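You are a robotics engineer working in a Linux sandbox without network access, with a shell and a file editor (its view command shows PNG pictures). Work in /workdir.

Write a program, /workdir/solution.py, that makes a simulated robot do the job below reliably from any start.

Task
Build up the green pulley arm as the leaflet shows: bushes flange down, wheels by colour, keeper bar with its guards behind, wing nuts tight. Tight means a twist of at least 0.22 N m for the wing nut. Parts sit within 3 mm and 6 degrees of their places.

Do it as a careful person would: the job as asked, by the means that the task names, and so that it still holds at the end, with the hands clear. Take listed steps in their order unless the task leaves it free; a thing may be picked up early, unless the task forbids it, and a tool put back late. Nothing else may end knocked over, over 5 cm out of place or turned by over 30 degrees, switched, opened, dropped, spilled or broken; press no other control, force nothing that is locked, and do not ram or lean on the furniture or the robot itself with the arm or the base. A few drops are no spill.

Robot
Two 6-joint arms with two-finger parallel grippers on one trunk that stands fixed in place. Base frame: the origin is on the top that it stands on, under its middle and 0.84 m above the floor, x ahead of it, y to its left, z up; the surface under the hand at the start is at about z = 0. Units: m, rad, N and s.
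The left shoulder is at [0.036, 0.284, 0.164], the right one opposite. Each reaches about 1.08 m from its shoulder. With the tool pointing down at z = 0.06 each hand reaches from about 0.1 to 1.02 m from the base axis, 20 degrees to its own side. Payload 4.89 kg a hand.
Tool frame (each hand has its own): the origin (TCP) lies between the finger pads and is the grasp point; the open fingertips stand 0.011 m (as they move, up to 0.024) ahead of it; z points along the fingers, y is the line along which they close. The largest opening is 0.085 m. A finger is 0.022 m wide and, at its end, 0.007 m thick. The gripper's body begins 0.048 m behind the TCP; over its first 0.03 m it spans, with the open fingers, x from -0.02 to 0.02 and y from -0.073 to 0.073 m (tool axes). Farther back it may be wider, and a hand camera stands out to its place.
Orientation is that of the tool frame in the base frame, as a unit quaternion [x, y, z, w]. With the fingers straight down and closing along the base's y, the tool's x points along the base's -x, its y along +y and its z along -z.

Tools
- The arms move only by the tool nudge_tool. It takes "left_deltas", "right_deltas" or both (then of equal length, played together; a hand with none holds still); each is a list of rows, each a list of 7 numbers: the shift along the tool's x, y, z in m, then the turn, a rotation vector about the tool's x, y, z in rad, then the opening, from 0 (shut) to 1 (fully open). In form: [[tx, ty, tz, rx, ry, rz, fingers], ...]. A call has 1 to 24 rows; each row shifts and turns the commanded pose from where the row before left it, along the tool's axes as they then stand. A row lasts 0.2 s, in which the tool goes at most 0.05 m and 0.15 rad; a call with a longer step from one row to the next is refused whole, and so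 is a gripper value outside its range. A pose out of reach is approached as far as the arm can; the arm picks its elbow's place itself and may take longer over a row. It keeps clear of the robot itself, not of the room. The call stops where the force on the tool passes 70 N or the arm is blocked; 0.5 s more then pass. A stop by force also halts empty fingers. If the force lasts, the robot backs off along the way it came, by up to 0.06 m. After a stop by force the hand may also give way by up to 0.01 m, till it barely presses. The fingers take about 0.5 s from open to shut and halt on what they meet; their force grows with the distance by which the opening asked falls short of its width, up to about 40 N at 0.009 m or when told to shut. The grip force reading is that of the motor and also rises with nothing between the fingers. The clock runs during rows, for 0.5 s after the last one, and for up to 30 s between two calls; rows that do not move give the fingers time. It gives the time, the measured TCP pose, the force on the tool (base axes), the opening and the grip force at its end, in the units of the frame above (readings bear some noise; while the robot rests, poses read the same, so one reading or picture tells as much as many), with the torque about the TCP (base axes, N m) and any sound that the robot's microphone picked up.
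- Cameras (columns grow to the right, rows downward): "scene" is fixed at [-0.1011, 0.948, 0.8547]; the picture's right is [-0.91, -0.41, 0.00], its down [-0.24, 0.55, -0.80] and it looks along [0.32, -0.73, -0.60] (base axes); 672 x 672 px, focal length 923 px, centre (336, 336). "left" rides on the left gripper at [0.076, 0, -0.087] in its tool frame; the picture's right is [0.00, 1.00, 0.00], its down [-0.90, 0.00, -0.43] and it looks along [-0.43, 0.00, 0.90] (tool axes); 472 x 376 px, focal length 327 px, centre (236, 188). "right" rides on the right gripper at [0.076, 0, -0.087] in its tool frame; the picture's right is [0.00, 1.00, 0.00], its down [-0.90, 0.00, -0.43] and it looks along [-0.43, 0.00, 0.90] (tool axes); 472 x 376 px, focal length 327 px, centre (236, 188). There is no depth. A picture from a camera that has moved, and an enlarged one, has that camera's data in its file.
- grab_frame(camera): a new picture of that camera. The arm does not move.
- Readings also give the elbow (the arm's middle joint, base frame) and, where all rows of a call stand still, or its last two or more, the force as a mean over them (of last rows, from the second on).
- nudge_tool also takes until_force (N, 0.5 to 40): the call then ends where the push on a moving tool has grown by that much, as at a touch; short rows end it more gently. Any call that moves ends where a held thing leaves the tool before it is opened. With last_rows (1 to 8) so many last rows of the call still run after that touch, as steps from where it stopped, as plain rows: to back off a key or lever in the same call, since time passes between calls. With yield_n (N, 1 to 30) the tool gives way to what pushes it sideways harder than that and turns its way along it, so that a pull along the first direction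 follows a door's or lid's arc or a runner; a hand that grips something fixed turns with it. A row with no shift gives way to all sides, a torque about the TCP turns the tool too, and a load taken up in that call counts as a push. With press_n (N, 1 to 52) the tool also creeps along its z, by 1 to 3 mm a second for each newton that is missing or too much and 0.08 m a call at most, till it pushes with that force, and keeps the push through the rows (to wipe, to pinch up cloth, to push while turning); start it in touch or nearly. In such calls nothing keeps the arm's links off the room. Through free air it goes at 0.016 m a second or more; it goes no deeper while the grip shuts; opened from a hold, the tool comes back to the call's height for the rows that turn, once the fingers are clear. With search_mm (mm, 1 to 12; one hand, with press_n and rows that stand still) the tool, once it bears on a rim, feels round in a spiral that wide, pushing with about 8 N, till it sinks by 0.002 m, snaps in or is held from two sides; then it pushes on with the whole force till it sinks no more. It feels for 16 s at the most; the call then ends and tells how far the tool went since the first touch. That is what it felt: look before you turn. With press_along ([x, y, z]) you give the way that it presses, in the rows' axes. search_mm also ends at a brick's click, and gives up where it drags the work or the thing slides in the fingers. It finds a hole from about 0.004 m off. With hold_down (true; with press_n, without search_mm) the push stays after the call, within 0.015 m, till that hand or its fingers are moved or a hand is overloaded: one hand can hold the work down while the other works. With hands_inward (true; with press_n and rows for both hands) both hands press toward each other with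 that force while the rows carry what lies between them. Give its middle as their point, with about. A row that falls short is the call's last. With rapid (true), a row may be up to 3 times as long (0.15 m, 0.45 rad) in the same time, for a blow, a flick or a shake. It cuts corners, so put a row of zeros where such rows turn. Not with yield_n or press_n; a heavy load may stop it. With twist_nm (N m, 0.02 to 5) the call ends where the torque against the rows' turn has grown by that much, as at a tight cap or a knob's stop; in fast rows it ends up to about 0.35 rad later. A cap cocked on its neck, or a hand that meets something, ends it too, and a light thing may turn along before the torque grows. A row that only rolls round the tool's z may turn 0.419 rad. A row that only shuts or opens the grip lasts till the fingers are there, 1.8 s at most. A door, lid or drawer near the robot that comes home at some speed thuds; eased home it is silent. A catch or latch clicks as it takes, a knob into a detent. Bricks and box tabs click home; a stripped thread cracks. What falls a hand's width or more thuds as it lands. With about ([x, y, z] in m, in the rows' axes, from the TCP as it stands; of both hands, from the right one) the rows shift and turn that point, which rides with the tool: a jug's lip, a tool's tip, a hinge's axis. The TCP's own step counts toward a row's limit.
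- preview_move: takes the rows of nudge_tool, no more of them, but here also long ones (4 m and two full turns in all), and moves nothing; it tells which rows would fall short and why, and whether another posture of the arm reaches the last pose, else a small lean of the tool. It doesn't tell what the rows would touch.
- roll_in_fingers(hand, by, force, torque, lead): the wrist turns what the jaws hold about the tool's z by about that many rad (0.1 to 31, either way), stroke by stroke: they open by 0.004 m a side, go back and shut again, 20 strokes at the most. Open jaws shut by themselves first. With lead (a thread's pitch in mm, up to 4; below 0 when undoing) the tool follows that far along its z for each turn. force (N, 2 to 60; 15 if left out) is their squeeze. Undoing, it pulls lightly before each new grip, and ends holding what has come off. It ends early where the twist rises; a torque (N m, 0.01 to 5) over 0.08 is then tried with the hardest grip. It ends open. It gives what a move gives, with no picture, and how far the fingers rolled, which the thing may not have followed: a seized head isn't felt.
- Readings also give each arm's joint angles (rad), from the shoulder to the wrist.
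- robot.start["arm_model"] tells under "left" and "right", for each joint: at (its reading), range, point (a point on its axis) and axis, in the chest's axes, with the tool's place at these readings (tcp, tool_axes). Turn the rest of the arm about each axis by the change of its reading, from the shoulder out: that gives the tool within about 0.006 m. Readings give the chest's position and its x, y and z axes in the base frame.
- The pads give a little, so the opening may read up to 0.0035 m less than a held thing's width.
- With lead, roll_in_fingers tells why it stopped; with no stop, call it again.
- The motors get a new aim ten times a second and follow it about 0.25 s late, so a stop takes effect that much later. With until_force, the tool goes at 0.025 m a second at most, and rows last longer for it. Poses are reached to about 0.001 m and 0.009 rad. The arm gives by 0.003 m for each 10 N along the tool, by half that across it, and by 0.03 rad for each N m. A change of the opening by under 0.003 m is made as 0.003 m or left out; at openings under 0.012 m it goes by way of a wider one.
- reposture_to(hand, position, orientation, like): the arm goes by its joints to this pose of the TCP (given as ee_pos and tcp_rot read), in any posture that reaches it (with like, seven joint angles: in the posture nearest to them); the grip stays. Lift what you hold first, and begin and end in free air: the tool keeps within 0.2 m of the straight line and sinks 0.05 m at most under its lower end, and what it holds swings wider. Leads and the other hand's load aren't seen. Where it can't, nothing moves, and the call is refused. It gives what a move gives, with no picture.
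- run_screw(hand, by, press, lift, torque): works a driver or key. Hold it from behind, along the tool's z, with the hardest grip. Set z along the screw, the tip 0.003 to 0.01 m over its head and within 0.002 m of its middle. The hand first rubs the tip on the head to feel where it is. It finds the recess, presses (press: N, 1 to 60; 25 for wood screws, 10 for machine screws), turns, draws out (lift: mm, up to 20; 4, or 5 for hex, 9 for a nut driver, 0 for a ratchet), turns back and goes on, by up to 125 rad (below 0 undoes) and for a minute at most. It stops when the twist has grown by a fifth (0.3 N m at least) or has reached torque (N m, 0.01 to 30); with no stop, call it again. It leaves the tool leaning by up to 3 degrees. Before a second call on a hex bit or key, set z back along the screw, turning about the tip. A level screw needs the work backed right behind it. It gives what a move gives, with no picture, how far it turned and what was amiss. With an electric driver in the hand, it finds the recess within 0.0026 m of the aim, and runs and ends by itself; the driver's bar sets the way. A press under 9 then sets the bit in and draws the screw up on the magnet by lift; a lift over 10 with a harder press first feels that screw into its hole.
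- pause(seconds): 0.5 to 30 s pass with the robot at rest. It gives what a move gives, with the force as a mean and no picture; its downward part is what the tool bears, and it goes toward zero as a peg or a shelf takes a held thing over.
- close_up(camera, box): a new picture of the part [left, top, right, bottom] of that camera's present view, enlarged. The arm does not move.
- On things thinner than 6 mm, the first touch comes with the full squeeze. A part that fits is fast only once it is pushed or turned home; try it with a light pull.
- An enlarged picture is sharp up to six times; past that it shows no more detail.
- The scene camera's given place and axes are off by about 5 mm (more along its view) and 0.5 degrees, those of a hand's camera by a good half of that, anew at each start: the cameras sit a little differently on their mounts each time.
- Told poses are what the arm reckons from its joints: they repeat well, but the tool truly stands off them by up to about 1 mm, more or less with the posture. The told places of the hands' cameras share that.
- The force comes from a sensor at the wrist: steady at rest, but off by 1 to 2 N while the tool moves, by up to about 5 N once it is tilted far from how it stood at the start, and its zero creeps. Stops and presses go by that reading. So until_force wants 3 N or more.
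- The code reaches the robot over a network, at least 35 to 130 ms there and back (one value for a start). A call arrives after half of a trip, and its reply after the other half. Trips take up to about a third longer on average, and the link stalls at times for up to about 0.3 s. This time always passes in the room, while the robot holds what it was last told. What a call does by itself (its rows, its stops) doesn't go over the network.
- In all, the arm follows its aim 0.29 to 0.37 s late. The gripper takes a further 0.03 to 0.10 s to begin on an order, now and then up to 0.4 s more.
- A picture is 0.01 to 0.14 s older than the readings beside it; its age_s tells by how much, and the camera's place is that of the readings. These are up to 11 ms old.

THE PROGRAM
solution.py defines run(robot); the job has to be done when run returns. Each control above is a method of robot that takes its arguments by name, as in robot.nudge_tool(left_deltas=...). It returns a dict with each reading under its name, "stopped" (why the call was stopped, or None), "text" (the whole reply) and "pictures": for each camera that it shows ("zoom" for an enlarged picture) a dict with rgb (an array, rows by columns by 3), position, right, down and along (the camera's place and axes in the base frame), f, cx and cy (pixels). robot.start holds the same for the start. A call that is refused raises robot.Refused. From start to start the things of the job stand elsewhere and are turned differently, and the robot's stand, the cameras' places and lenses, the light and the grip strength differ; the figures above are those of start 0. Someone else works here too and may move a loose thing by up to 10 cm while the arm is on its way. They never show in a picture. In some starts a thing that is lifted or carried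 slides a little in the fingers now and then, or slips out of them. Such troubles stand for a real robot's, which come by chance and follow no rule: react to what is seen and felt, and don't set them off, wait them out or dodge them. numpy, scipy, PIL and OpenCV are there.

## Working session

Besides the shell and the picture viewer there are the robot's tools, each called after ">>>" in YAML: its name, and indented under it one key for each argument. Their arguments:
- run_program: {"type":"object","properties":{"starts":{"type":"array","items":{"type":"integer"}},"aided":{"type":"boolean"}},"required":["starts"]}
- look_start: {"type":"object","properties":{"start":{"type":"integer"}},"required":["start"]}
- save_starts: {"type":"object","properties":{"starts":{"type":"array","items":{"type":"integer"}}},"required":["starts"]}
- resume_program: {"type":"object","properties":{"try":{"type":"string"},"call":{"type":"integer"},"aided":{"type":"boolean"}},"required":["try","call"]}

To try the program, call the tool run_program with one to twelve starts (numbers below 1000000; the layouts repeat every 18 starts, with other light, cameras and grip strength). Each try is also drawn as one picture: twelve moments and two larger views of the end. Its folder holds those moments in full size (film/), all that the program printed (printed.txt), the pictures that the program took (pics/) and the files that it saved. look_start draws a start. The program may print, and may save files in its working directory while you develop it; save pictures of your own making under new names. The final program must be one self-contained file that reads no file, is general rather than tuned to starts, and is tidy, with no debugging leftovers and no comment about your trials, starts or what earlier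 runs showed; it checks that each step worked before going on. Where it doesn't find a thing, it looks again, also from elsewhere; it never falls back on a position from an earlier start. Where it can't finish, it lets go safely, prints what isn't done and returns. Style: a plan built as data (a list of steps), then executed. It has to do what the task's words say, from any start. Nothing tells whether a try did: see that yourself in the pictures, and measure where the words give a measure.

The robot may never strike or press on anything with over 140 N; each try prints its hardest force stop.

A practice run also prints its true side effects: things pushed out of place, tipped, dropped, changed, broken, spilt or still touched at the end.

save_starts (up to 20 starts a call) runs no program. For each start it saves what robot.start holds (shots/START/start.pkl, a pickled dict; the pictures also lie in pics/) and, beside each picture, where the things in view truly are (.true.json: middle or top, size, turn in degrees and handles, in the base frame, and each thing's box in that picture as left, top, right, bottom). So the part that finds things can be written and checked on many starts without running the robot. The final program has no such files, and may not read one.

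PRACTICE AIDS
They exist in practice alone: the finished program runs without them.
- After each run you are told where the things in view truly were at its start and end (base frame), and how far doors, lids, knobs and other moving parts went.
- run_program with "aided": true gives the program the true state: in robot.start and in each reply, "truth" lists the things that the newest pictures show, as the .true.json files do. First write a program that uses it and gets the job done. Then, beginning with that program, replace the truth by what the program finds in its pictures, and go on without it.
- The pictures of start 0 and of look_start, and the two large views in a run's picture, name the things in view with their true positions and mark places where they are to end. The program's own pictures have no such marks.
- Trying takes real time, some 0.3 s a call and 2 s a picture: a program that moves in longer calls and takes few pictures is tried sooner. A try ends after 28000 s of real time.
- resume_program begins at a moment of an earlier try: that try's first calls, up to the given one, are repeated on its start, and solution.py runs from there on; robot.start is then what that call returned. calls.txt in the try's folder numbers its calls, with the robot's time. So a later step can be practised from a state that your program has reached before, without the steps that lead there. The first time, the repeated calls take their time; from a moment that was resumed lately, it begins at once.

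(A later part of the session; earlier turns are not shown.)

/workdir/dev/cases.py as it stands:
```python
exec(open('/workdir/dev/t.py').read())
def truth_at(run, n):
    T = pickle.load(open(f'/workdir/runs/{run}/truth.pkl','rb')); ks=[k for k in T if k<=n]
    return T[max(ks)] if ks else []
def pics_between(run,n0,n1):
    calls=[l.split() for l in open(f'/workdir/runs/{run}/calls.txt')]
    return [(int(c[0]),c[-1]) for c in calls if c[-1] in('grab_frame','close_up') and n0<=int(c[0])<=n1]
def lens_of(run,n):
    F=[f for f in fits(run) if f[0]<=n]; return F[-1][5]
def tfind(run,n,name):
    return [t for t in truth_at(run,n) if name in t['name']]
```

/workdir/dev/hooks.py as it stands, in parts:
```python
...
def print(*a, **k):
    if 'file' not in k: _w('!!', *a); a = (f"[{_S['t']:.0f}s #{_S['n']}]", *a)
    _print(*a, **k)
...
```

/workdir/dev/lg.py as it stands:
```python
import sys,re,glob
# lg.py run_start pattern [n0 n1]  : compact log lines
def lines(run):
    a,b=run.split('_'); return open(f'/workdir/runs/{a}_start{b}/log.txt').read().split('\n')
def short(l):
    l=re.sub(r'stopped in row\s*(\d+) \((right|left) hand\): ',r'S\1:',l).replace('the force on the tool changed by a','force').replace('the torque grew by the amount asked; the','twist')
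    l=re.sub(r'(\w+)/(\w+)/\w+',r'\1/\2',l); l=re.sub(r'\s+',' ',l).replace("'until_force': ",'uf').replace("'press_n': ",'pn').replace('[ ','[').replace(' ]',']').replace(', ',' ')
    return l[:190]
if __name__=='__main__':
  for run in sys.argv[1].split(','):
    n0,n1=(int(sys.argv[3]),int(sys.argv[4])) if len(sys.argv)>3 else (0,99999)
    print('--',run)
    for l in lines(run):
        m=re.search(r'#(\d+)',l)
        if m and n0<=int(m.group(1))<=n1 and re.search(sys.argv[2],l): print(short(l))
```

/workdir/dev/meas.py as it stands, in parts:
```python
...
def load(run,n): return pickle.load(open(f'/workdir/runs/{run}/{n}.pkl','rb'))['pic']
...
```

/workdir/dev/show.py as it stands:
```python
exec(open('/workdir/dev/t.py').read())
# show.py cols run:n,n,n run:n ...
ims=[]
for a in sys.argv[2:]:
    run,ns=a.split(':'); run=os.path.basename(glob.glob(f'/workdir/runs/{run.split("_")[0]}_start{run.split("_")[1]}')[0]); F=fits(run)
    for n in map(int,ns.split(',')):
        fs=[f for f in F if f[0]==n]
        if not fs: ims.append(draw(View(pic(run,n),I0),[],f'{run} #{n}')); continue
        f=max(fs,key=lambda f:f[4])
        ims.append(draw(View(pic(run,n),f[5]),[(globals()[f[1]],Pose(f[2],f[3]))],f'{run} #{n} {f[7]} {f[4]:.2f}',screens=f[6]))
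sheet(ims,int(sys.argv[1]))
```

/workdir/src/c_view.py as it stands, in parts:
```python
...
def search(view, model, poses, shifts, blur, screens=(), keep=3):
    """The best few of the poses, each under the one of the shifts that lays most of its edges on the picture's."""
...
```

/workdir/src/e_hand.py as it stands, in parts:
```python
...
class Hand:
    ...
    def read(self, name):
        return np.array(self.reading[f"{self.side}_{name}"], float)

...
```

```bash
cd /workdir && python3 - <<'EOF'
exec(open('/workdir/dev/cases.py').read())
T=pickle.load(open('/workdir/runs/023_start73/truth.pkl','rb')); last=None
for n in sorted(T):
    b=[(t['centre'],t.get('tilt'),t['yaw']) for t in T[n] if 'green pulley' in t['name']]
    if b and (last is None or np.abs(np.array(b[0][0])-last).max()>0.003): print(n,b); last=np.array(b[0][0])
EOF
python3 dev/lg.py 023_73 'PINCH|!!|DROP|find_part|caught|set_jaws' 753 942 | cut -c1-150
```

```text
1 [([0.232, 0.055, 0.043], 0, -90.0)]
853 [([0.231, 0.059, 0.043], 0, -90.0)]
857 [([0.227, 0.057, 0.073], 13, -89.0)]
858 [([0.326, 0.028, 0.072], 10, -66.0)]
859 [([0.326, 0.027, 0.062], 9, -65.0)]
860 [([0.335, 0.032, 0.06], 9, -66.0)]
-- 023_73
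1101.8 #753 !! screw the wing nut tight on stud 3: the wing nut is no longer in the fingers
1103.0 #754 set_jaws/let_go p [271.1 -17. 124.9] ln [-0.2 0.2] yw -0.2 j 0.79 F [-0.2 -0.6 -0.3] Tz 0.01 w 15.8 
1114.4 #762 move/travel p [322.4 -76.5 124.7] ln [0. 0.2] yw 0.0 j 0.60 F [-0.2 0.0 0.0] Tz 0.03 w 33.8 
1114.4 #763 FIT recognise/find_part NUT 0.19 [292.7 -67.7 2.9] tilt 0.0 hd 80.1
1114.4 #763 FIT recognise/find_part NUT 0.66 [274.3 -72.6 7.3] tilt 84.2 hd 58.0
1114.4 #763 FIT recognise/find_part NUT 0.18 [284.2 -82.4 26.] tilt 0.0 hd 120.7
1114.4 #763 FIT recognise/find_part NUT 0.40 [269.5 -75.1 34.8] tilt 84.2 hd 58.0
1114.4 #763 FIT recognise/find_part NUT 0.20 [282.9 -71.3 47.9] tilt 0.0 hd 89.9
1114.4 #763 FIT recognise/find_part NUT 0.38 [250. -77.7 55.7] tilt 88.7 hd 139.5
1114.4 #763 PINCH [287.1 -80.8 27.9] [0. -0.] -21 w 39
1134.2 #771 set_jaws/reach p [287.4 -80.4 39.4] ln [0.1 0.5] yw -20.6 j 1.00 F [-0.1 0.9 4.5] Tz 0.0 w 0.0 
1134.2 #771 !! screw the wing nut tight on stud 3: the fingers did not close on the wing nut
1135.8 #772 set_jaws/let_go p [287.4 -80.5 40.] ln [-0.1 0.6] yw -20.6 j 1.00 F [-0.3 -0.7 1.0] Tz 0.0 w 15.8 
1142.4 #777 move/travel p [472.9 -34.2 125.1] ln [-0.1 -0.1] yw -0.3 j 0.52 F [-0.7 -0.7 -0.4] Tz 0.01 w 33.8 
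1142.4 #778 FIT recognise/find_part NUT 0.72 [432.4 -36.8 3.9] tilt 0.0 hd 0.1
1155.7 #786 set_jaws/reach p [432.9 -36.4 29.7] ln [-0.1 -0.1] yw 0.1 j 0.55 F [0.1 -0.6 0.0] Tz 0.02 w 16.9 
1183.7 #801 shift/caught p [231.3 -18. 85.4] ln [-0.7 -1.] yw -18.4 j 1.19 F [-0.2 -1.9 -9.9] Tz -0.01 w 16.9 
1185.2 #802 shift/caught p [231.4 -17.9 85.4] ln [-0.7 -1.] yw -18.4 j 1.19 F [-1.2 -0.7 -1.3] Tz -0.02 w 16.9 
1186.3 #803 set_jaws/start_thread p [231.4 -17.9 85.4] ln [-0.7 -1.] yw -18.4 j 1.19 F [-0.4 -0.5 -0.6] Tz 0.02 w 50.0 
1194.2 #808 move/travel p [315.4 -83.4 125.1] ln [0. -0.] yw 0.0 j 0.60 F [-0.3 0.0 0.1] Tz 0.01 w 33.8 
1194.2 #809 FIT recognise/find_part NUT 0.15 [292.7 -86.2 2.9] tilt 0.0 hd 90.8
1194.2 #809 FIT recognise/find_part NUT 0.73 [272.1 -75.7 9.6] tilt 89.7 hd 19.9
1194.2 #809 PINCH [284.6 -80. 31.6] [0. -0.] 39 w 28
1210.8 #817 set_jaws/reach p [284.3 -79.3 42.5] ln [-0. 0.5] yw 39.3 j -0.04 F [-2.4 0.7 10.6] Tz -0.02 w 0.0 
1210.8 #817 !! screw the wing nut tight on stud 4: the fingers did not close on the wing nut
1212.8 #818 set_jaws/let_go p [284.2 -79.2 43.] ln [-0.2 0.4] yw 39.3 j -0.03 F [-0.5 -0.1 -0.4] Tz 0.0 w 15.8 
1228.0 #828 move/travel p [317.7 -87.1 125.2] ln [0.2 0.1] yw -0.0 j 0.58 F [-0.5 -0.4 0.1] Tz 0.01 w 33.5 
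1228.0 #829 FIT recognise/find_part NUT 0.19 [294.8 -86.7 2.8] tilt 0.0 hd 90.5
1228.0 #829 FIT recognise/find_part NUT 0.75 [275.9 -80.9 12.8] tilt 120.4 hd 20.7
1228.0 #829 PINCH [285.8 -97.2 22.7] [12.1 16.] -37 w 37
1243.1 #836 !! screw the wing nut tight on stud 4: the fingers met something on their way to the wing nut
1257.1 #845 move/travel p [316.7 -86.6 125.3] ln [0.1 0.3] yw 0.0 j 0.59 F [0.3 0.2 0.2] Tz 0.01 w 33.8 
1257.1 #846 FIT recognise/find_part NUT 0.19 [294.8 -86.9 2.6] tilt 0.0 hd 91.0
1257.1 #846 FIT recognise/find_part NUT 0.73 [275.8 -81. 12.6] tilt 120.4 hd 20.7
1257.1 #846 PINCH [272.3 -90.5 25.] [0. -0.] 8 w 27
1272.5 #853 set_jaws/reach p [272.5 -90.3 26.] ln [0.3 0.] yw 7.8 j 0.51 F [-0.3 -0.6 -0.7] Tz 0.01 w 16.6 
1274.7 #854 shift/caught p [272.6 -90.2 29.6] ln [0.3 0.] yw 7.8 j 0.51 F [-0.2 -0.7 -0.6] Tz 0.0 w 16.6 
1276.6 #855 shift/caught p [272.5 -90.2 33.7] ln [0.3 0.] yw 7.8 j 0.51 F [-0.6 0.0 -0.4] Tz 0.0 w 16.6 
1288.8 #863 set_jaws/carry_to p [433.1 -92.3 64.5] ln [-0.2 -0.1] yw 8.4 j 0.30 F [-0.1 -0.5 -0.7] Tz 0.0 w 24.8 
1293.0 #866 move/travel p [472.8 -91.8 125.4] ln [0.1 -0.1] yw 0.1 j 0.41 F [-0.6 -0.2 -0.6] Tz -0.01 w 33.5 
1293.0 #867 FIT recognise/find_part NUT 0.16 [423.2 -83.3 3.] tilt 0.0 hd 159.7
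1293.0 #867 FIT recognise/find_part NUT 0.44 [434.3 -97.5 11.4] tilt 91.3 hd -160.5
1293.0 #867 FIT recognise/find_part NUT 0.21 [429.3 -97.2 28.1] tilt 0.0 hd 80.6
1293.0 #867 FIT recognise/find_part NUT 0.42 [431. -97.4 34.] tilt 87.1 hd -159.5
1293.0 #867 FIT recognise/find_part NUT 0.27 [406.1 -98.1 47.6] tilt 0.0 hd 20.8
1293.0 #867 FIT recognise/find_part NUT 0.43 [424.8 -99.3 56.6] tilt 89.7 hd -151.2
1313.6 #876 move/travel p [485.9 -104.8 125.] ln [-0.1 0.2] yw 0.1 j 0.38 F [-0.3 -0.3 -0.6] Tz 0.0 w 33.8 
1313.6 #877 FIT recognise/find_part NUT 0.26 [431. -101.1 3.7] tilt 0.0 hd 21.4
1313.6 #877 FIT recognise/find_part NUT 0.64 [451.7 -97.5 12.] tilt 89.7 hd -28.3
1313.6 #877 FIT recognise/find_part NUT 0.19 [445.7 -101.7 26.5] tilt 0.0 hd 29.6
1313.6 #877 FIT recognise/find_part NUT 0.42 [448.5 -99. 34.3] tilt 95.3 hd -32.4
1313.6 #877 FIT recognise/find_part NUT 0.25 [423.8 -96.3 47.8] tilt 0.0 hd 149.2
1313.6 #877 FIT recognise/find_part NUT 0.36 [424.2 -100.7 55.6] tilt 89.9 hd 28.3
1325.8 #880 !! screw the wing nut tight on stud 4: the hand met something on its way down
1345.3 #892 move/travel p [487.8 -105.5 125.8] ln [0.1 -0.1] yw -0.1 j 0.38 F [0.0 -0.6 -0.2] Tz -0.01 w 33.8 
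1345.3 #893 FIT recognise/find_part NUT 0.22 [430.8 -105.8 3.9] tilt 0.0 hd 49.4
1345.3 #893 FIT recognise/find_part NUT 0.69 [452.2 -97.7 9.8] tilt 89.6 hd -27.7
1345.3 #893 PINCH [450.9 -109.2 30.] [0. -0.] 9 w 32
1360.1 #900 set_jaws/reach p [450.7 -109.1 31.6] ln [0.2 -0.1] yw 9.2 j 0.24 F [-0.6 -0.1 1.6] Tz -0.01 w 19.1 
1362.0 #901 shift/caught p [450.7 -109.1 34.4] ln [0.1 -0.1] yw 9.2 j 0.24 F [-0.3 -0.4 -0.6] Tz -0.02 w 19.1 
1363.9 #902 shift/caught p [450.6 -109. 39.] ln [0.1 -0.1] yw 9.2 j 0.24 F [0.3 -0.4 -1.0] Tz -0.02 w 19.1 
1380.3 #910 set_jaws/carry_to p [432.8 139.9 31.6] ln [-0.1 -0.1] yw 9.2 j 0.62 F [-0.2 -0.4 0.0] Tz 0.01 w 29.2 
1384.4 #913 move/travel p [473. 139.7 124.7] ln [0. 0.2] yw 0.0 j 0.74 F [-0.4 -0.1 -0.3] Tz 0.0 w 34.6 
1384.4 #914 FIT recognise/find_part NUT 0.26 [419.9 134.5 3.2] tilt 0.0 hd 11.1
1384.4 #914 FIT recognise/find_part NUT 0.86 [431.5 149. 10.2] tilt 90.1 hd 9.6
1406.2 #924 set_jaws/reach p [433.6 131.5 29.7] ln [0.9 -3.6] yw 99.2 j -0.95 F [-0.5 -0.4 1.9] Tz -0.02 w 38.5 
1408.2 #925 shift/caught p [433.5 131.4 32.9] ln [0.9 -3.7] yw 99.2 j -0.95 F [-0.6 -0.3 -1.0] Tz -0.01 w 38.5 
1410.1 #926 shift/caught p [433.6 131.3 36.8] ln [0.9 -3.7] yw 99.2 j -0.95 F [0.0 -0.3 -1.2] Tz -0.01 w 38.5 
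1427.7 #934 set_jaws/carry_to p [347.5 249.9 34.9] ln [-43.2 0.2] yw 90.3 j -0.37 F [-0.2 -0.2 -1.0] Tz -0.02 w 49.0 
1436.1 #938 move/travel p [388.4 241.3 124.9] ln [0.1 0.2] yw 0.3 j 0.92 F [-0.8 -0.5 -0.2] Tz 0.0 w 33.5 
1436.1 #939 FIT recognise/find_part NUT 0.19 [334.9 227. 2.3] tilt 0.0 hd 58.8
1436.1 #939 FIT recognise/find_part NUT 0.78 [351. 236.9 13.] tilt 121.1 hd -8.5
1446.1 #942 !! screw the wing nut tight on stud 4: the hand met something on its way down
```

```bash
cd /workdir && python3 dev/lg.py 023_83 '.' 400 416 | cut -c1-170; python3 dev/lg.py 023_86 'PINCH|YAW|!!|DROP|find_part|take|reach|carry' 214 282 | cut -c1-150;  python3 dev/lg.py 023_72 'FIT' 576 588 | cut -c1-150; python3 - <<'EOF'
exec(open('/workdir/dev/cases.py').read())
for s,n,k in (('72',586,'bar'),('56',450,'blue'),('86',255,'red'),('83',700,'nut'),('83',408,'blue'),('83',413,'blue'),('80',250,'bush')):
    print(s,n,[(t['centre'],t.get('tilt')) for t in tfind('023_start'+s,n,k)])
EOF
```

```text
-- 023_83
 560.0 #400 FIT seen_on_stud/fit_part WHEEL 0.89 [231.3 -197.2 33.4] tilt 0.7 hd 0.6
 561.2 #401 move/travel p [231.6 -196.6 125.7] ln [0.1 -0.1] yw -0.1 j 0.42 F [-0.4 -0.3 0.8] Tz 0.01 w 30.0 
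 563.2 #402 feel/descend {uf6} p [231. -197.2 98.8] ln [0.1 -0.1] yw -0.1 j 0.42 F [-0.3 -0.6 0.9] Tz 0.02 w 29.6 
 564.3 #403 move/descend p [231. -197.2 98.6] ln [-0.2 0.3] yw 0.5 j 0.41 F [-0.3 -0.6 1.2] Tz 0.03 w 29.6 
 565.5 #404 move/align p [230.9 -197.4 95.8] ln [0.1 -0.1] yw -0.1 j 0.42 F [0.1 -0.7 0.6] Tz 0.02 w 29.6 
 566.6 #405 move/align p [230.9 -197.3 93.6] ln [0.1 -0.1] yw -0.1 j 0.42 F [-0.3 -0.7 1.1] Tz 0.04 w 29.6 
 569.4 #406 feel/press_home {uf5} p [231. -197.5 73.5] ln [0.1 -0.1] yw -0.1 j 0.42 F [0.0 -0.8 1.8] Tz 0.01 w 30.0 S11:forces much as
 570.9 #407 shift/press_home p [231.1 -197.3 73.4] ln [0. -0.] yw -0.1 j 0.42 F [-2.8 -1.5 13.2] Tz 0.0 w 30.0 
 572.5 #408 shift/press_home p [231.5 -196.5 73.2] ln [0. -0.] yw -0.1 j 0.42 F [-6.2 -3.2 25.3] Tz 0.01 w 31.2 
 574.7 #409 shift/press_home p [231.9 -196.4 71.8] ln [0.1 -0.1] yw -0.0 j 0.42 F [-5.0 -2.7 31.4] Tz 0.03 w 28.9 
 576.3 #410 shift/press_home p [232. -196.2 68.3] ln [0.1 -0.] yw 0.0 j 0.42 F [-5.9 -2.9 32.4] Tz 0.03 w 28.9 
 577.8 #411 shift/press_home p [232.4 -196.3 66.5] ln [0. -0.] yw 0.0 j 0.42 F [-8.0 -3.9 39.7] Tz 0.02 w 28.9 
 578.6 #412 move/rise p [231.9 -196.4 66.7] ln [0. -0.] yw 0.0 j 0.42 F [-1.6 -1.8 5.5] Tz 0.02 w 26.4 S2:the force on the tool passed its limit at 71
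 580.3 #413 move/rise p [233. -196.2 66.4] ln [0.1 -0.] yw 0.0 j 0.42 F [-0.3 -0.4 1.0] Tz 0.03 w 30.0 
 580.3 #413 !! fit the wheel on stud 4: the right hand did not get through: S2:the force on the tool p
 581.5 #414 move/rise p [233.3 -195.8 124.6] ln [0.1 -0.1] yw -0.1 j 0.42 F [-0.3 -0.7 1.1] Tz 0.0 w 30.0 
 581.5 #414 == STEP fit the wheel on stud 4
 582.8 #415 move/travel p [270.6 -197.5 124.8] ln [0.1 -0.] yw -0.1 j 0.36 F [-0.5 -0.6 0.2] Tz 0.02 w 30.0 
 582.8 #416 FIT seen_on_stud/resume WHEEL 0.91 [232.9 -196.5 26.7] tilt 0.8 hd -0.2
-- 023_86
 287.5 #214 !! fit the wheel on stud 1: the wheel is no longer in the fingers
 297.4 #224 move/travel p [310.6 190.9 124.5] ln [0. -0.1] yw 0.0 j 0.98 F [0.4 -1.2 0.1] Tz 0.01 w 68.0 
 297.4 #225 FIT recognise/find_part WHEEL 0.31 [270.7 190.4 3.7] tilt 0.0 hd 0.2
 297.4 #225 FIT recognise/find_part WHEEL 0.66 [264.7 191.6 14.2] tilt 32.5 hd 90.9
 297.4 #225 FIT recognise/find_part WHEEL 0.32 [269.6 191.8 21.2] tilt 0.0 hd -1.1
 297.4 #225 FIT recognise/find_part WHEEL 0.25 [264. 196.6 35.] tilt 19.9 hd 46.9
 297.4 #225 FIT recognise/find_part WHEEL 0.24 [268.7 191.8 46.9] tilt 0.0 hd 0.1
 297.4 #225 FIT recognise/find_part WHEEL 0.23 [266.8 178.8 78.8] tilt 90.4 hd 90.1
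 297.4 #225 PINCH [269.1 191.6 36.9] [0. -0.] -1 w 56
 311.5 #231 feel/reach {uf4} p [268.9 191.4 38.] ln [0. -0.] yw -0.2 j 1.04 F [0.5 -0.9 0.1] Tz 0.0 w 65.2 
 313.2 #232 set_jaws/reach p [268.9 191.4 38.2] ln [0. -0.] yw -0.2 j 1.04 F [0.6 -1.2 0.2] Tz 0.01 w 56.0 
 315.3 #233 shift/caught p [268.9 191.7 42.] ln [0. -0.] yw -0.2 j 1.04 F [0.4 -1.3 -0.7] Tz 0.0 w 56.0 
 317.4 #234 shift/caught p [269. 191.6 45.8] ln [0. -0.] yw -0.2 j 1.04 F [0.4 -1.0 -0.7] Tz 0.0 w 56.0 
 319.9 #235 feel/carry_to {uf6} p [268.6 191.2 85.4] ln [0. -0.] yw -0.2 j 1.04 F [0.2 -0.7 -0.7] Tz -0.01 w 56.0 
 322.9 #237 move/travel p [441.6 -43.8 124.3] ln [0. 0.2] yw -0.7 j 0.54 F [0.1 -0.6 -0.3] Tz -0.01 w 56.0 
 323.9 #238 move/carry_to p [442.1 -43.1 100.] ln [-0.3 -0.2] yw -0.7 j 0.54 F [0.5 -1.0 0.1] Tz 0.02 w 56.0 
 326.2 #239 feel/descend {uf6} p [441.9 -43.1 59.8] ln [-0.3 -0.2] yw -0.7 j 0.54 F [0.3 -1.1 0.2] Tz 0.01 w 56.0 
 327.5 #240 move/descend p [442. -43.1 59.9] ln [-0.3 -0.2] yw -0.7 j 0.54 F [0.3 -1.0 0.3] Tz 0.01 w 56.0 
 331.1 #241 feel/carry_to {uf4} p [442.5 -42.7 42.1] ln [-0.2 -0.2] yw -0.7 j 0.54 F [0.7 -0.8 0.5] Tz 0.01 w 56.0 S15:forces much as
 332.2 #242 set_jaws/carry_to p [442.5 -42.7 42.1] ln [-0.2 -0.2] yw -0.7 j 0.54 F [0.5 -0.8 0.3] Tz 0.01 w 66.0 
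 333.9 #243 move/carry_to p [442.3 -43.2 82.] ln [-0.2 -0.2] yw -0.7 j 0.54 F [0.6 -0.8 -0.8] Tz -0.01 w 66.0 
 334.8 #244 move/rise p [442.2 -43.3 126.] ln [-0.2 -0.3] yw -0.7 j 0.54 F [0.3 -1.2 -0.8] Tz 0.01 w 66.0 
 341.0 #251 move/travel p [479.5 -43.8 124.9] ln [-0. 0.3] yw 0.3 j 0.48 F [0.4 -0.9 0.2] Tz 0.0 w 68.4 
 341.0 #252 FIT recognise/find_part WHEEL 0.94 [440.2 -43.4 3.6] tilt 0.0 hd -0.0
 341.0 #252 YAW -15
 342.5 #253 move/travel p [440.2 -43.8 124.6] ln [-0.1 -0.1] yw -15.2 j 0.79 F [1.0 -0.6 -0.4] Tz -0.02 w 68.4 
 345.4 #254 feel/descend {uf6} p [440.8 -43.2 75.3] ln [-0.1 0.] yw -15.1 j 0.79 F [0.4 -1.1 -0.1] Tz 0.0 w 68.4 
 346.7 #255 move/descend p [440.3 -44.2 74.3] ln [-0.1 0.] yw -15.1 j 0.79 F [0.6 -0.9 0.0] Tz 0.01 w 68.4 
 346.7 #256 FIT take/fetch WHEEL 0.76 [440.5 -43.4 3.] tilt 0.0 hd 0.4
 348.6 #257 feel/descend {uf6} p [440. -42.6 53.6] ln [-0.1 0.] yw -15.1 j 0.79 F [0.4 -1.0 0.2] Tz 0.01 w 68.4 
 349.7 #258 move/descend p [441. -43.4 53.5] ln [0.3 -0.2] yw -15.1 j 0.79 F [0.5 -1.2 0.1] Tz 0.0 w 68.4 
 353.4 #259 feel/reach {uf4} p [440.7 -43.3 25.2] ln [0.3 -0.2] yw -15.1 j 0.79 F [0.5 -1.2 0.3] Tz 0.0 w 68.4 
 355.1 #260 set_jaws/reach p [440.7 -43.3 25.3] ln [0.3 -0.2] yw -15.1 j 0.79 F [0.3 -1.0 0.6] Tz 0.01 w 54.0 
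 355.1 #260 !! fit the wheel on stud 1: the fingers did not close on the wheel
 367.9 #272 move/travel p [480.1 -45.8 125.5] ln [-0.1 0.3] yw -0.0 j 0.49 F [0.5 -1.1 0.4] Tz 0.01 w 68.4 
 367.9 #273 FIT recognise/find_part WHEEL 0.94 [440. -43.5 3.5] tilt 0.0 hd 0.0
 367.9 #273 YAW 45
 370.2 #274 move/travel p [439.7 -42.5 124.5] ln [-0.1 -0.3] yw 44.9 j -0.25 F [1.0 -0.8 -0.3] Tz 0.0 w 68.4 
 372.9 #275 feel/descend {uf6} p [440.5 -44.9 74.] ln [-0.2 -0.2] yw 44.7 j -0.25 F [0.6 -0.8 0.2] Tz 0.01 w 68.0 
 374.2 #276 move/descend p [439.6 -43. 75.2] ln [-0. -0.3] yw 45.2 j -0.26 F [0.6 -1.0 -0.2] Tz 0.0 w 68.4 
 374.2 #277 FIT take/fetch WHEEL 0.92 [440.3 -43.5 2.9] tilt 0.0 hd 0.1
 376.1 #278 feel/descend {uf6} p [440.2 -43.5 53.6] ln [-0. -0.3] yw 45.2 j -0.26 F [0.2 -1.1 0.3] Tz 0.01 w 68.0 
 377.2 #279 move/descend p [440.6 -43.6 52.8] ln [0.1 0.1] yw 45.2 j -0.26 F [0.6 -0.9 0.3] Tz 0.02 w 68.0 
 380.4 #280 feel/reach {uf4} p [440.5 -43.4 30.6] ln [-0. 0.1] yw 45.2 j -0.26 F [0.6 -0.8 1.4] Tz 0.01 w 68.4 S13:forces much as
 381.3 #281 move/reach p [440.5 -43.6 34.3] ln [0.1 0.1] yw 45.2 j -0.26 F [0.4 -1.3 -0.6] Tz 0.0 w 68.4 
 383.0 #282 set_jaws/reach p [440.5 -43.6 34.3] ln [0.1 0.3] yw 45.2 j -0.26 F [0.4 -1.1 -0.3] Tz 0.0 w 54.0 
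 383.0 #282 !! fit the wheel on stud 1: the fingers did not close on the wheel
-- 023_72
 812.4 #578 FIT seen_on_stud/resume BAR 0.16 [229.5 -26.2 42.7] tilt 0.6 hd -90.0
 815.2 #580 FIT recognise_strip/find_bar BAR 0.56 [313.1 -30.8 18.9] tilt 0.0 hd 90.1
 815.2 #580 FIT recognise_strip/find_bar BAR 0.48 [312.5 -31. 43.6] tilt 0.0 hd 90.0
 820.0 #582 FIT find_bar/fetch BAR 0.52 [313.9 -30. 12.3] tilt 1.9 hd 90.1
 830.6 #587 FIT take/fetch BAR 0.49 [313.4 -30.3 11.5] tilt 1.9 hd 90.2
72 586 [([0.306, -0.031, 0.023], 157)]
56 450 [([0.27, -0.044, 0.028], 90)]
86 255 [([0.441, -0.043, 0.012], 0)]
83 700 [([0.23, -0.117, 0.07], 0), ([0.23, 0.043, 0.07], 0), ([0.23, -0.037, 0.07], 0), ([0.352, -0.186, 0.015], 180)]
83 408 [([0.232, -0.197, 0.042], 0)]
83 413 [([0.233, -0.197, 0.035], 0)]
80 250 [([0.181, 0.093, 0.035], 0), ([0.268, -0.027, 0.013], 102), ([0.181, 0.014, 0.035], 0), ([0.272, 0.011, 0.013], 102)]
```

```bash
cd /workdir && python3 dev/lg.py 023_73 'carry_to|travel' 856 862 | cut -c1-150; python3 - <<'EOF'
import re,glob,collections
W=collections.defaultdict(list); P=[]
for run in sorted(glob.glob('/workdir/runs/02[0-3]_*')):
    step='';prev=None
    for l in open(run+'/log.txt'):
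        if '== STEP' in l: step=[k for k in ('bush','wheel','bar','nut','') if k in l][0]
        m=re.search(r' w (\S+)',l)
        if m and re.search(r'set_jaws/(take|reach/take|screw_down)',l) and float(m.group(1))<(49 if step=='nut' else 99): W[step+(' screw' if 'screw_down' in l else '')].append(float(m.group(1)))
        if 'shift/press_home' in l:
            f=[float(x) for x in re.search(r'F \[(.*?)\]',l).group(1).split(',')]; prev=(run[-11:],step,f,float(m.group(1)))
        elif prev and '_dsend/shift' not in l: P.append(prev); prev=None
for k,v in W.items(): print(k,sorted(collections.Counter(round(x*2)/2 for x in v).items()))
import numpy as np
for k in ('bush','wheel','bar'):
    q=[p for p in P if p[1]==k]; print(k,len(q),np.histogram([p[2][2] for p in q],[0,20,25,30,35,40,45,50,55,70])[0])
print([p for p in P if p[1]=='wheel' and (abs(p[3]-30)>0.7 or np.hypot(*p[2][:2])>7)][:20])
EOF
```

```text
-- 023_73
1278.5 #856 feel/carry_to {uf6} p [272. -90.8 54.2] ln [0.4 -0.1] yw 7.8 j 0.51 F [-0.4 0.0 -1.7] Tz 0.0 w 16.6 S7:forces much as 
1279.6 #857 move/rise p [272.7 -90.2 125.4] ln [0. -0.1] yw 7.8 j 0.52 F [-1.0 1.7 -9.0] Tz -0.05 w 14.8 
1281.2 #858 move/travel p [432.2 -91.9 124.1] ln [0.1 0.] yw 8.1 j 0.30 F [-1.6 1.7 -8.4] Tz -0.03 w 14.8 
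1282.2 #859 move/carry_to p [432.4 -91.9 103.7] ln [-0.1 -0.1] yw 8.3 j 0.30 F [0.0 -0.7 -0.9] Tz 0.02 w 14.8 
1284.5 #860 feel/descend {uf6} p [432.9 -92.4 64.2] ln [-0.2 -0.1] yw 8.3 j 0.30 F [1.9 -2.2 2.2] Tz 0.06 w 14.8 
1285.8 #861 move/descend p [433. -92.4 63.2] ln [-0.3 -0.1] yw 8.4 j 0.30 F [3.2 -4.1 2.2] Tz 0.08 w 14.8 
1287.2 #862 feel/carry_to {uf4} p [433. -92.4 64.5] ln [-0.3 -0.3] yw 8.4 j 0.30 F [1.5 -2.1 -1.2] Tz 0.03 w 14.8 S4:forces much as 
bush [(12.5, 1), (13.0, 20), (13.5, 142)]
wheel [(54.0, 7), (54.5, 4), (55.0, 5), (55.5, 4), (56.0, 135)]
bar [(26.0, 35), (26.5, 1)]
nut [(16.5, 49), (17.0, 91)]
nut screw [(15.5, 289), (16.0, 5), (16.5, 173), (17.0, 204)]
bush 0 [0 0 0 0 0 0 0 0 0]
wheel 91 [ 0 31 24 26  9  1  0  0  0]
bar 3 [0 0 0 0 0 0 0 2 1]
[('021_start56', 'wheel', [0.3, -2.6, 23.3], 27.5), ('021_start56', 'wheel', [-1.9, -0.7, 32.5], 28.2), ('021_start56', 'wheel', [-4.0, -1.8, 31.8], 28.8), ('021_start56', 'wheel', [-1.5, -0.8, 29.9], 28.2), ('021_start57', 'wheel', [-1.2, -5.3, 30.0], 27.9), ('021_start57', 'wheel', [-5.8, -1.3, 25.5], 30.8), ('021_start59', 'wheel', [-3.1, -4.5, 20.2], 30.8), ('021_start59', 'wheel', [-4.6, -1.9, 28.8], 31.3), ('021_start59', 'wheel', [-3.6, -3.9, 36.0], 28.9), ('021_start59', 'wheel', [-6.1, -2.6, 33.1], 28.9), ('021_start60', 'wheel', [-2.5, -4.2, 27.2], 27.6), ('021_start60', 'wheel', [-3.8, -4.1, 34.3], 28.4), ('021_start60', 'wheel', [-3.7, -2.1, 30.5], 30.8), ('021_start61', 'wheel', [-3.3, -4.3, 33.2], 27.6), ('021_start61', 'wheel', [-2.9, -4.3, 29.0], 27.3), ('021_start61', 'wheel', [-5.5, -1.3, 29.4], 30.8), ('021_start63', 'wheel', [-1.8, -3.4, 30.9], 31.4), ('021_start63', 'wheel', [-2.4, -3.1, 33.0], 28.5), ('021_start64', 'wheel', [-2.6, -4.3, 28.3], 28.4), ('021_start64', 'wheel', [-3.1, -5.0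, 22.5], 31.0)]
```

```bash
cd /workdir && python3 dev/lg.py 023_73 'FIT|!!|DROP|HELD' 270 297 | cut -c1-120;  python3 dev/lg.py 023_83 'FIT|!!|DROP|HELD|reach|take' 440 465 | cut -c1-150; python3 dev/lg.py 023_75 'find_part|take|reach|!!|PINCH' 570 586 | cut -c1-150;  python3 dev/show.py 3 023_73:282,297 2>&1 | tail -1
```

```text
-- 023_73
 377.6 #270 FIT measure_stud/hold_over STUD_END 0.73 [231.2 142.9 62.] tilt 0.0 hd 0.0
 377.6 #270 !! fit the wheel on stud 1: the wheel is no longer in the fingers
 380.2 #273 FIT seen_on_stud/resume WHEEL 0.09 [232.8 143.6 26.1] tilt 0.8 hd -0.0
 383.0 #276 FIT recognise/survey WHEEL 0.90 [430. 201.8 1.2] tilt 0.0 hd 0.8
 383.0 #277 FIT recognise/survey WHEEL 0.93 [342.8 38.5 28.3] tilt 0.0 hd -1.3
 383.0 #278 FIT recognise/survey WHEEL 0.86 [430.1 284. 1.1] tilt 0.0 hd -0.3
 383.0 #279 FIT recognise/survey WHEEL 0.72 [429.8 -172.2 2.3] tilt 0.0 hd 0.7
 386.3 #281 FIT recognise/find_part WHEEL 0.31 [344. 38.7 3.9] tilt 0.0 hd -0.3
 386.3 #281 FIT recognise/find_part WHEEL 0.38 [347.7 33.9 17.5] tilt 13.0 hd -134.4
 386.3 #281 FIT recognise/find_part WHEEL 0.82 [343.1 37.9 28.6] tilt 0.0 hd 0.6
 392.9 #285 FIT take/fetch WHEEL 0.75 [343.2 38.2 28.] tilt 0.0 hd 1.4
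 405.7 #293 FIT measure_stud/hold_over STUD_END 0.39 [228. 142.7 62.] tilt 0.0 hd 0.0
 408.5 #295 FIT recognise_strip/find_arm ARM 0.78 [230.9 23.7 -2.8] tilt 0.0 hd -90.0
 408.5 #295 FIT recognise_strip/find_arm ARM 0.21 [503.5 -358.6 0.2] tilt 0.0 hd -71.2
 413.3 #297 FIT measure_stud/hold_over STUD_END 0.41 [227.8 142.8 62.] tilt 0.0 hd 0.0
 413.3 #297 !! fit the wheel on stud 1: the stud was not found
-- 023_83
 620.1 #440 feel/reach {uf4} p [345.7 -45.3 42.3] ln [0.1 0.1] yw -90.1 j 2.20 F [0.1 -0.6 0.8] Tz 0.02 w 46.0 
 621.4 #441 set_jaws/reach p [345.6 -45.3 42.3] ln [-0.1 -0.1] yw -90.2 j 2.21 F [-0.1 -0.3 0.8] Tz 0.02 w 26.0 
 621.4 #441 DROP keeper bar row 0 of 2
 623.9 #442 move/take p [345.6 -45.4 62.3] ln [-0.1 -0.1] yw -90.2 j 2.21 F [-0.4 -0.4 0.7] Tz -0.01 w 0.0 
 626.6 #445 FIT measure_stud/hold_over STUD_END 0.78 [232.4 -36.3 62.] tilt 0.0 hd 0.0
 626.6 #445 !! fit the keeper bar: the keeper bar is no longer in the fingers
 631.6 #448 FIT seen_on_stud/resume BAR 0.17 [230.5 -77.1 43.2] tilt 1.2 hd -90.0
 634.5 #450 FIT recognise_strip/find_bar BAR 0.75 [346.5 -44. 19.1] tilt 0.0 hd -90.1
 638.9 #452 FIT find_bar/fetch BAR 0.77 [345.9 -45.4 18.2] tilt 0.7 hd -90.0
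 640.0 #453 move/travel p [345.5 -45.5 124.6] ln [0.1 0.1] yw -89.8 j 2.20 F [-0.1 -0.6 1.1] Tz 0.03 w 46.4 
 642.7 #454 feel/descend {uf6} p [345.6 -45.3 78.9] ln [-0.1 0.1] yw -89.8 j 2.20 F [-0.5 -0.7 0.7] Tz 0.01 w 46.4 
 644.1 #455 move/descend p [345.6 -45.4 77.7] ln [-0.1 0.1] yw -89.8 j 2.20 F [-0.6 -0.5 0.8] Tz 0.02 w 46.4 
 644.1 #456 FIT take/fetch BAR 0.79 [346. -45. 18.8] tilt 0.7 hd -90.0
 645.3 #457 feel/descend {uf6} p [346.2 -44.6 70.9] ln [-0.1 0.1] yw -89.8 j 2.20 F [0.0 -1.0 1.1] Tz 0.02 w 46.4 
 646.5 #458 move/descend p [346.2 -44.6 70.8] ln [-0.1 0.1] yw -90.3 j 2.21 F [-0.2 -0.9 1.0] Tz 0.01 w 46.4 
 650.2 #459 feel/reach {uf4} p [346.1 -44.5 42.2] ln [-0.1 0.1] yw -90.3 j 2.21 F [0.0 -0.8 0.8] Tz 0.01 w 46.4 
 652.1 #460 set_jaws/reach p [346.1 -44.5 42.2] ln [0.1 0.1] yw -90.3 j 2.21 F [-0.9 -1.0 2.9] Tz -0.04 w 26.0 
 653.4 #461 move/take p [345.8 -44.7 62.5] ln [-0.1 0.1] yw -90.3 j 2.21 F [0.0 -1.0 -0.7] Tz 0.0 w 26.0 
 656.8 #465 FIT measure_stud/hold_over STUD_END 0.80 [232.2 -36.5 62.] tilt 0.0 hd 0.0
 656.8 #465 !! fit the keeper bar: the keeper bar is no longer in the fingers
-- 023_75
 847.4 #578 move/travel p [310.8 34.2 124.6] ln [-0.3 0.3] yw 0.0 j 0.81 F [-0.2 0.8 0.8] Tz -0.01 w 34.0 
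 847.4 #579 FIT recognise/find_part NUT 0.21 [273.9 41.8 3.4] tilt 0.0 hd 99.4
 847.4 #579 FIT recognise/find_part NUT 0.70 [271.2 46. 8.2] tilt 89.6 hd 1.8
 847.4 #579 PINCH [289.8 45.4 17.5] [-23.2 32.7] 35 w 31
 862.5 #585 feel/reach {uf4} p [299.6 52.3 31.7] ln [-23.3 33.] yw 35.5 j 0.13 F [0.8 1.7 1.8] Tz 0.12 w 40.5 S11:forces much as
 863.5 #586 move/reach p [300.7 52.8 32.5] ln [-23.2 33.1] yw 35.5 j 0.13 F [0.1 1.3 1.1] Tz 0.11 w 40.0 
 863.5 #586 !! screw the wing nut tight on stud 3: the fingers met something on their way to the wing nut
ValueError: 282 is not in list
```

```bash
cd /workdir && cat build.sh && wc -l src/*.py && cat src/a_geom.py src/b_models.py
```

```text
#!/bin/bash
# build.sh [extra dev files]
cd /workdir; cat src/[a-z]_*.py "$@" > solution.py; python3 -c "exec(open('/workdir/solution.py').read().replace(\"open('log.txt', 'w', buffering=1)\",'None'))"
   84 src/a_geom.py
  157 src/b_models.py
  146 src/c_view.py
  183 src/d_find.py
  180 src/e_hand.py
  586 src/f_job.py
   38 src/g_plan.py
 1374 total
"""Builds up the green pulley arm: bushes, wheels, keeper bar and wing nuts.

The right hand does the work and finds everything with its own camera, by fitting
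wire models of the parts to the edges in its pictures. Units: m, rad, N.
"""
import math
from contextlib import suppress
from dataclasses import dataclass
from itertools import product

import cv2
import numpy as np
from scipy.optimize import least_squares
from scipy.spatial import ConvexHull
from scipy.spatial.transform import Rotation

# ---------------------------------------------------------------- geometry

MM = 0.001
UP = np.array([0.0, 0.0, 1.0])
DOWN = np.diag([-1.0, 1.0, -1.0])  # fingers straight down, closing along the base's y


def turn(vector):
    return Rotation.from_rotvec(vector).as_matrix()


def turn_vector(matrix):
    return Rotation.from_matrix(matrix).as_rotvec()


def rx(angle):
    return turn([angle, 0, 0])


def ry(angle):
    return turn([0, angle, 0])


def rz(angle):
    return turn([0, 0, angle])


def unit(vectors):
    return vectors / (np.linalg.norm(vectors, axis=-1, keepdims=True) + 1e-12)


def wrap(angle, period=2 * math.pi):
    return (angle + period / 2) % period - period / 2


def heading(vector):
    return math.atan2(vector[1], vector[0])


def level_gap(a, b):
    return float(np.linalg.norm(np.asarray(a)[:2] - np.asarray(b)[:2]))


def at_height(point, z):
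    return np.array([point[0], point[1], z])


@dataclass
class Pose:
    p: np.ndarray
    R: np.ndarray

    def __matmul__(self, other):
        return Pose(self.p + self.R @ other.p, self.R @ other.R)

    def inverse(self):
        return Pose(-self.R.T @ self.p, self.R.T)

    def place(self, points):
        return np.asarray(points, float) @ self.R.T + self.p

    def shifted(self, shift):
        return Pose(self.p + shift, self.R)

    @property
    def tilt(self):
        return math.acos(np.clip(self.R[2, 2], -1, 1))


# ---------------------------------------------------------------- wire models

def circle(radius, z, x=0.0, count=24):
    angles = np.arange(count) * 2 * math.pi / count
    return np.column_stack([x + radius * np.cos(angles), radius * np.sin(angles), np.full(count, z)])


def lathe(*profile, x=0.0):
    """The corners of a convex turned body, from (radius, z) pairs."""
    return np.vstack([circle(radius, z, x) for radius, z in profile])


def block(xs, ys, zs):
    return np.array([(x, y, z) for x in xs for y in ys for z in zs], float)


def face_planes(corners):
    return np.unique(ConvexHull(corners).equations.round(7), axis=0)


def hidden(points, eye, solids):
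    """Which points have one of the convex solids between them and the eye."""
    ways = unit(eye - points)
    blocked = np.zeros(len(points), bool)
    for planes in solids:
        depth = points @ planes[:, :3].T + planes[:, 3] + 0.1 * MM
        rate = ways @ planes[:, :3].T
        reach = -depth / np.where(np.abs(rate) < 1e-9, 1e-9, rate)
        enter = np.where(rate < 0, reach, 0).max(axis=1)
        leave = np.where(rate >= 0, reach, np.inf).min(axis=1)
        blocked |= leave > np.maximum(enter, 0)
    return blocked


def inside(points, solids, margin):
    """Which points lie in one of the convex solids, or within the margin of it."""
    return np.any([(points @ planes[:, :3].T + planes[:, 3]).max(axis=1) < margin for planes in solids], axis=0)


class Model:
    """A part as convex solids and ring marks (given in mm), and the edges that it shows to an eye."""

    def __init__(self, solids, rings=(), spacing=1.0):
        self.pieces = [corners * MM for corners in solids]
        self.corners = np.vstack(self.pieces)
        self.solids = [face_planes(corners) for corners in self.pieces]
        rows = []
        for corners in solids:
            hull = ConvexHull(corners)
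            for face, neighbours in enumerate(hull.neighbors):
                for k, other in enumerate(neighbours):
                    left, right = hull.equations[[face, other], :3]
                    a, b = corners[np.delete(hull.simplices[face], k)]
                    if other < face or left @ right > 0.999:
                        continue
                    count = max(1, round(np.linalg.norm(b - a) / spacing))
                    for share in (np.arange(count) + 0.5) / count:
                        point = a + share * (b - a)
                        rows.append((point, point, unit(b - a), left, right, left @ right < 0.8))
        for radius, z, face_z, x in rings:
            normal = UP if face_z > 0 else -UP
            for point in circle(radius, z, x, max(16, round(2 * math.pi * radius / spacing))):
                way = unit(np.array([-point[1], point[0] - x, 0]))
                rows.append((point, at_height(point, face_z), way, normal, normal, True))
        points, probes, self.ways, self.left, self.right, self.sharp = map(np.array, zip(*rows))
        self.points, self.probes = points * MM, probes * MM

    def edges(self, pose, eye, screens=()):
        """Points and directions (base frame) of the edges seen from the eye, past the screens."""
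        local_eye = pose.inverse().place(eye)
        sight = local_eye - self.points
        left, right = (sight * self.left).sum(1) > 0, (sight * self.right).sum(1) > 0
        shown = np.flatnonzero((left != right) | (left & self.sharp))
        shown = shown[~hidden(self.probes[shown], local_eye, self.solids)]
        points, ways = pose.place(self.points[shown]), self.ways[shown] @ pose.R.T
        free = ~hidden(points, eye, screens)
        return points[free], ways[free]


def wing(side):
    outline = [(6.4, 10), (6.4, 1.8), (8, 1.8), (12, 3), (19.4, 12), (19.4, 17.8), (18.4, 20), (16.3, 21),
               (13.4, 21), (11.9, 20)]
    return np.array([(side * r, y, z) for r, z in outline for y in (-1.95, 1.95)])


STATIONS = (-120, -40, 40, 120)  # mm along the row of studs, from the wall plate to the free end
STUD_TOP = 62 * MM

BUSH = Model([lathe((10.5, 0), (11, 0.5), (11, 2.5), (10.5, 3)), lathe((6.8, 3), (6.8, 21.4), (6.25, 22))],
             [(4.9, 22, 22, 0), (4.35, 21.4, 22, 0), (4.9, 0, 0, 0)])
WHEEL = Model([lathe((28, 0.5), (28, 1.3)), lathe((28, 14.6), (27.7, 16))],
              [(r, z, 16, 0) for r, z in ((22.4, 16), (21, 14.1), (13.45, 14.1), (12, 16), (8.1, 16), (7.1, 15))],
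              spacing=2.5)
NUT = Model([lathe((8, 0), (8.4, 0.8), (8.4, 9.2), (8, 10)), wing(1), wing(-1)],
            [(4.85, 10, 10, 0), (4.25, 9.4, 10, 0), (4.85, 0, 0, 0)])
BAR = Model([block((-138, 138), (-13, 13), (0, 8))]
            + [block((x - 6, x + 6), (12, 35), (0, 8)) for x in STATIONS]
            + [block((x - 6, x + 6), (31, 35), (-14, 1)) for x in STATIONS],
            [(4.7, 8, 8, x) for x in STATIONS], spacing=3)
STUD_END = Model([lathe((4, -1.2), (2.95, 0))], spacing=0.8)


def stud(x):
    return lathe((4, 24), (4, 62), x=x)


def pulley_arm(wheels, bar):
    """The arm with its first so many wheels on it, and with or without the keeper bar."""
    solids = [block((-210, 150), (-20, 20), (0, 24)), block((-215, -210), (-42, 42), (0, 85))]
    solids += [stud(x) for x in STATIONS] + [lathe((28, 27), (28, 43), x=x) for x in STATIONS[:wheels]]
    solids += [piece / MM + 46 * UP for piece in BAR.pieces if bar]
    return Model(solids, spacing=4)


@dataclass(frozen=True, eq=False)
class Kind:
    """A kind of part. Heights are taken from its underside, when it stands as it is to be fitted."""
    name: str
    model: Model
    width: float  # between the fingers
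    opening: float  # of the fingers round it, before and after the grip
    tip_level: float  # height of the fingertips in the grip
    leeway: float  # by which they may stay higher
    field: float  # width of a picture that shows it with its surroundings
    seat: float  # height of its underside over the bench once it is home
    press_gap: float  # opening of the fingers when they press it home
    press_face: float  # height of the face that they press on
    standing: tuple = ()  # its poses when it stands on a level surface at the origin
    lying: tuple = ()  # and when it has fallen over or is propped up
    lying_width: float = 0.0  # between the fingers, when it is taken lying
    lying_grip: float = 0.0  # how far along its axis it is taken then


def resting(model, attitudes, headings, period=2 * math.pi):
    """Poses that rest on the plane z = 0 with their middle over the origin."""
    poses = []
    for attitude in attitudes:
        for angle in np.arange(headings) * period / headings:
            R = rz(angle) @ attitude
            corners = model.corners @ R.T
            middle = R @ (model.corners.min(0) + model.corners.max(0)) / 2
            poses.append(Pose(-at_height(middle, corners[:, 2].min()), R))
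    return tuple(poses)


UPRIGHT, ON_SIDE = np.eye(3), rx(math.pi / 2)
BUSHES = Kind("bush", BUSH, 13.6 * MM, 30 * MM, 6.5 * MM, 9.5 * MM, 0.10, 24 * MM, 17 * MM, 3 * MM,
              resting(BUSH, [UPRIGHT], 1), resting(BUSH, [rx(0.22) @ ON_SIDE], 30), 13.6 * MM, 16 * MM)
WHEELS = Kind("wheel", WHEEL, 56 * MM, 68 * MM, 2.5 * MM, 10.5 * MM, 0.14, 27 * MM, 30 * MM, 16 * MM,
              resting(WHEEL, [UPRIGHT], 1),
              resting(WHEEL, [rx(0.33), rx(0.56)], 16) + resting(WHEEL, [ON_SIDE], 24, math.pi), 56 * MM, 8 * MM)
BARS = Kind("keeper bar", BAR, 26 * MM, 46 * MM, 0.0, 4 * MM, 0.30, 46 * MM, 12 * MM, 8 * MM)
NUTS = Kind("wing nut", NUT, 16.8 * MM, 34 * MM, 2.5 * MM, 3.5 * MM, 0.11, 54 * MM, 0.0, 0.0,
            resting(NUT, [UPRIGHT], 18, math.pi),
            resting(NUT, [ON_SIDE, ON_SIDE @ rz(0.3), ON_SIDE @ rz(-0.3), rx(0.54) @ ON_SIDE], 36), 39 * MM, 18 * MM)
```

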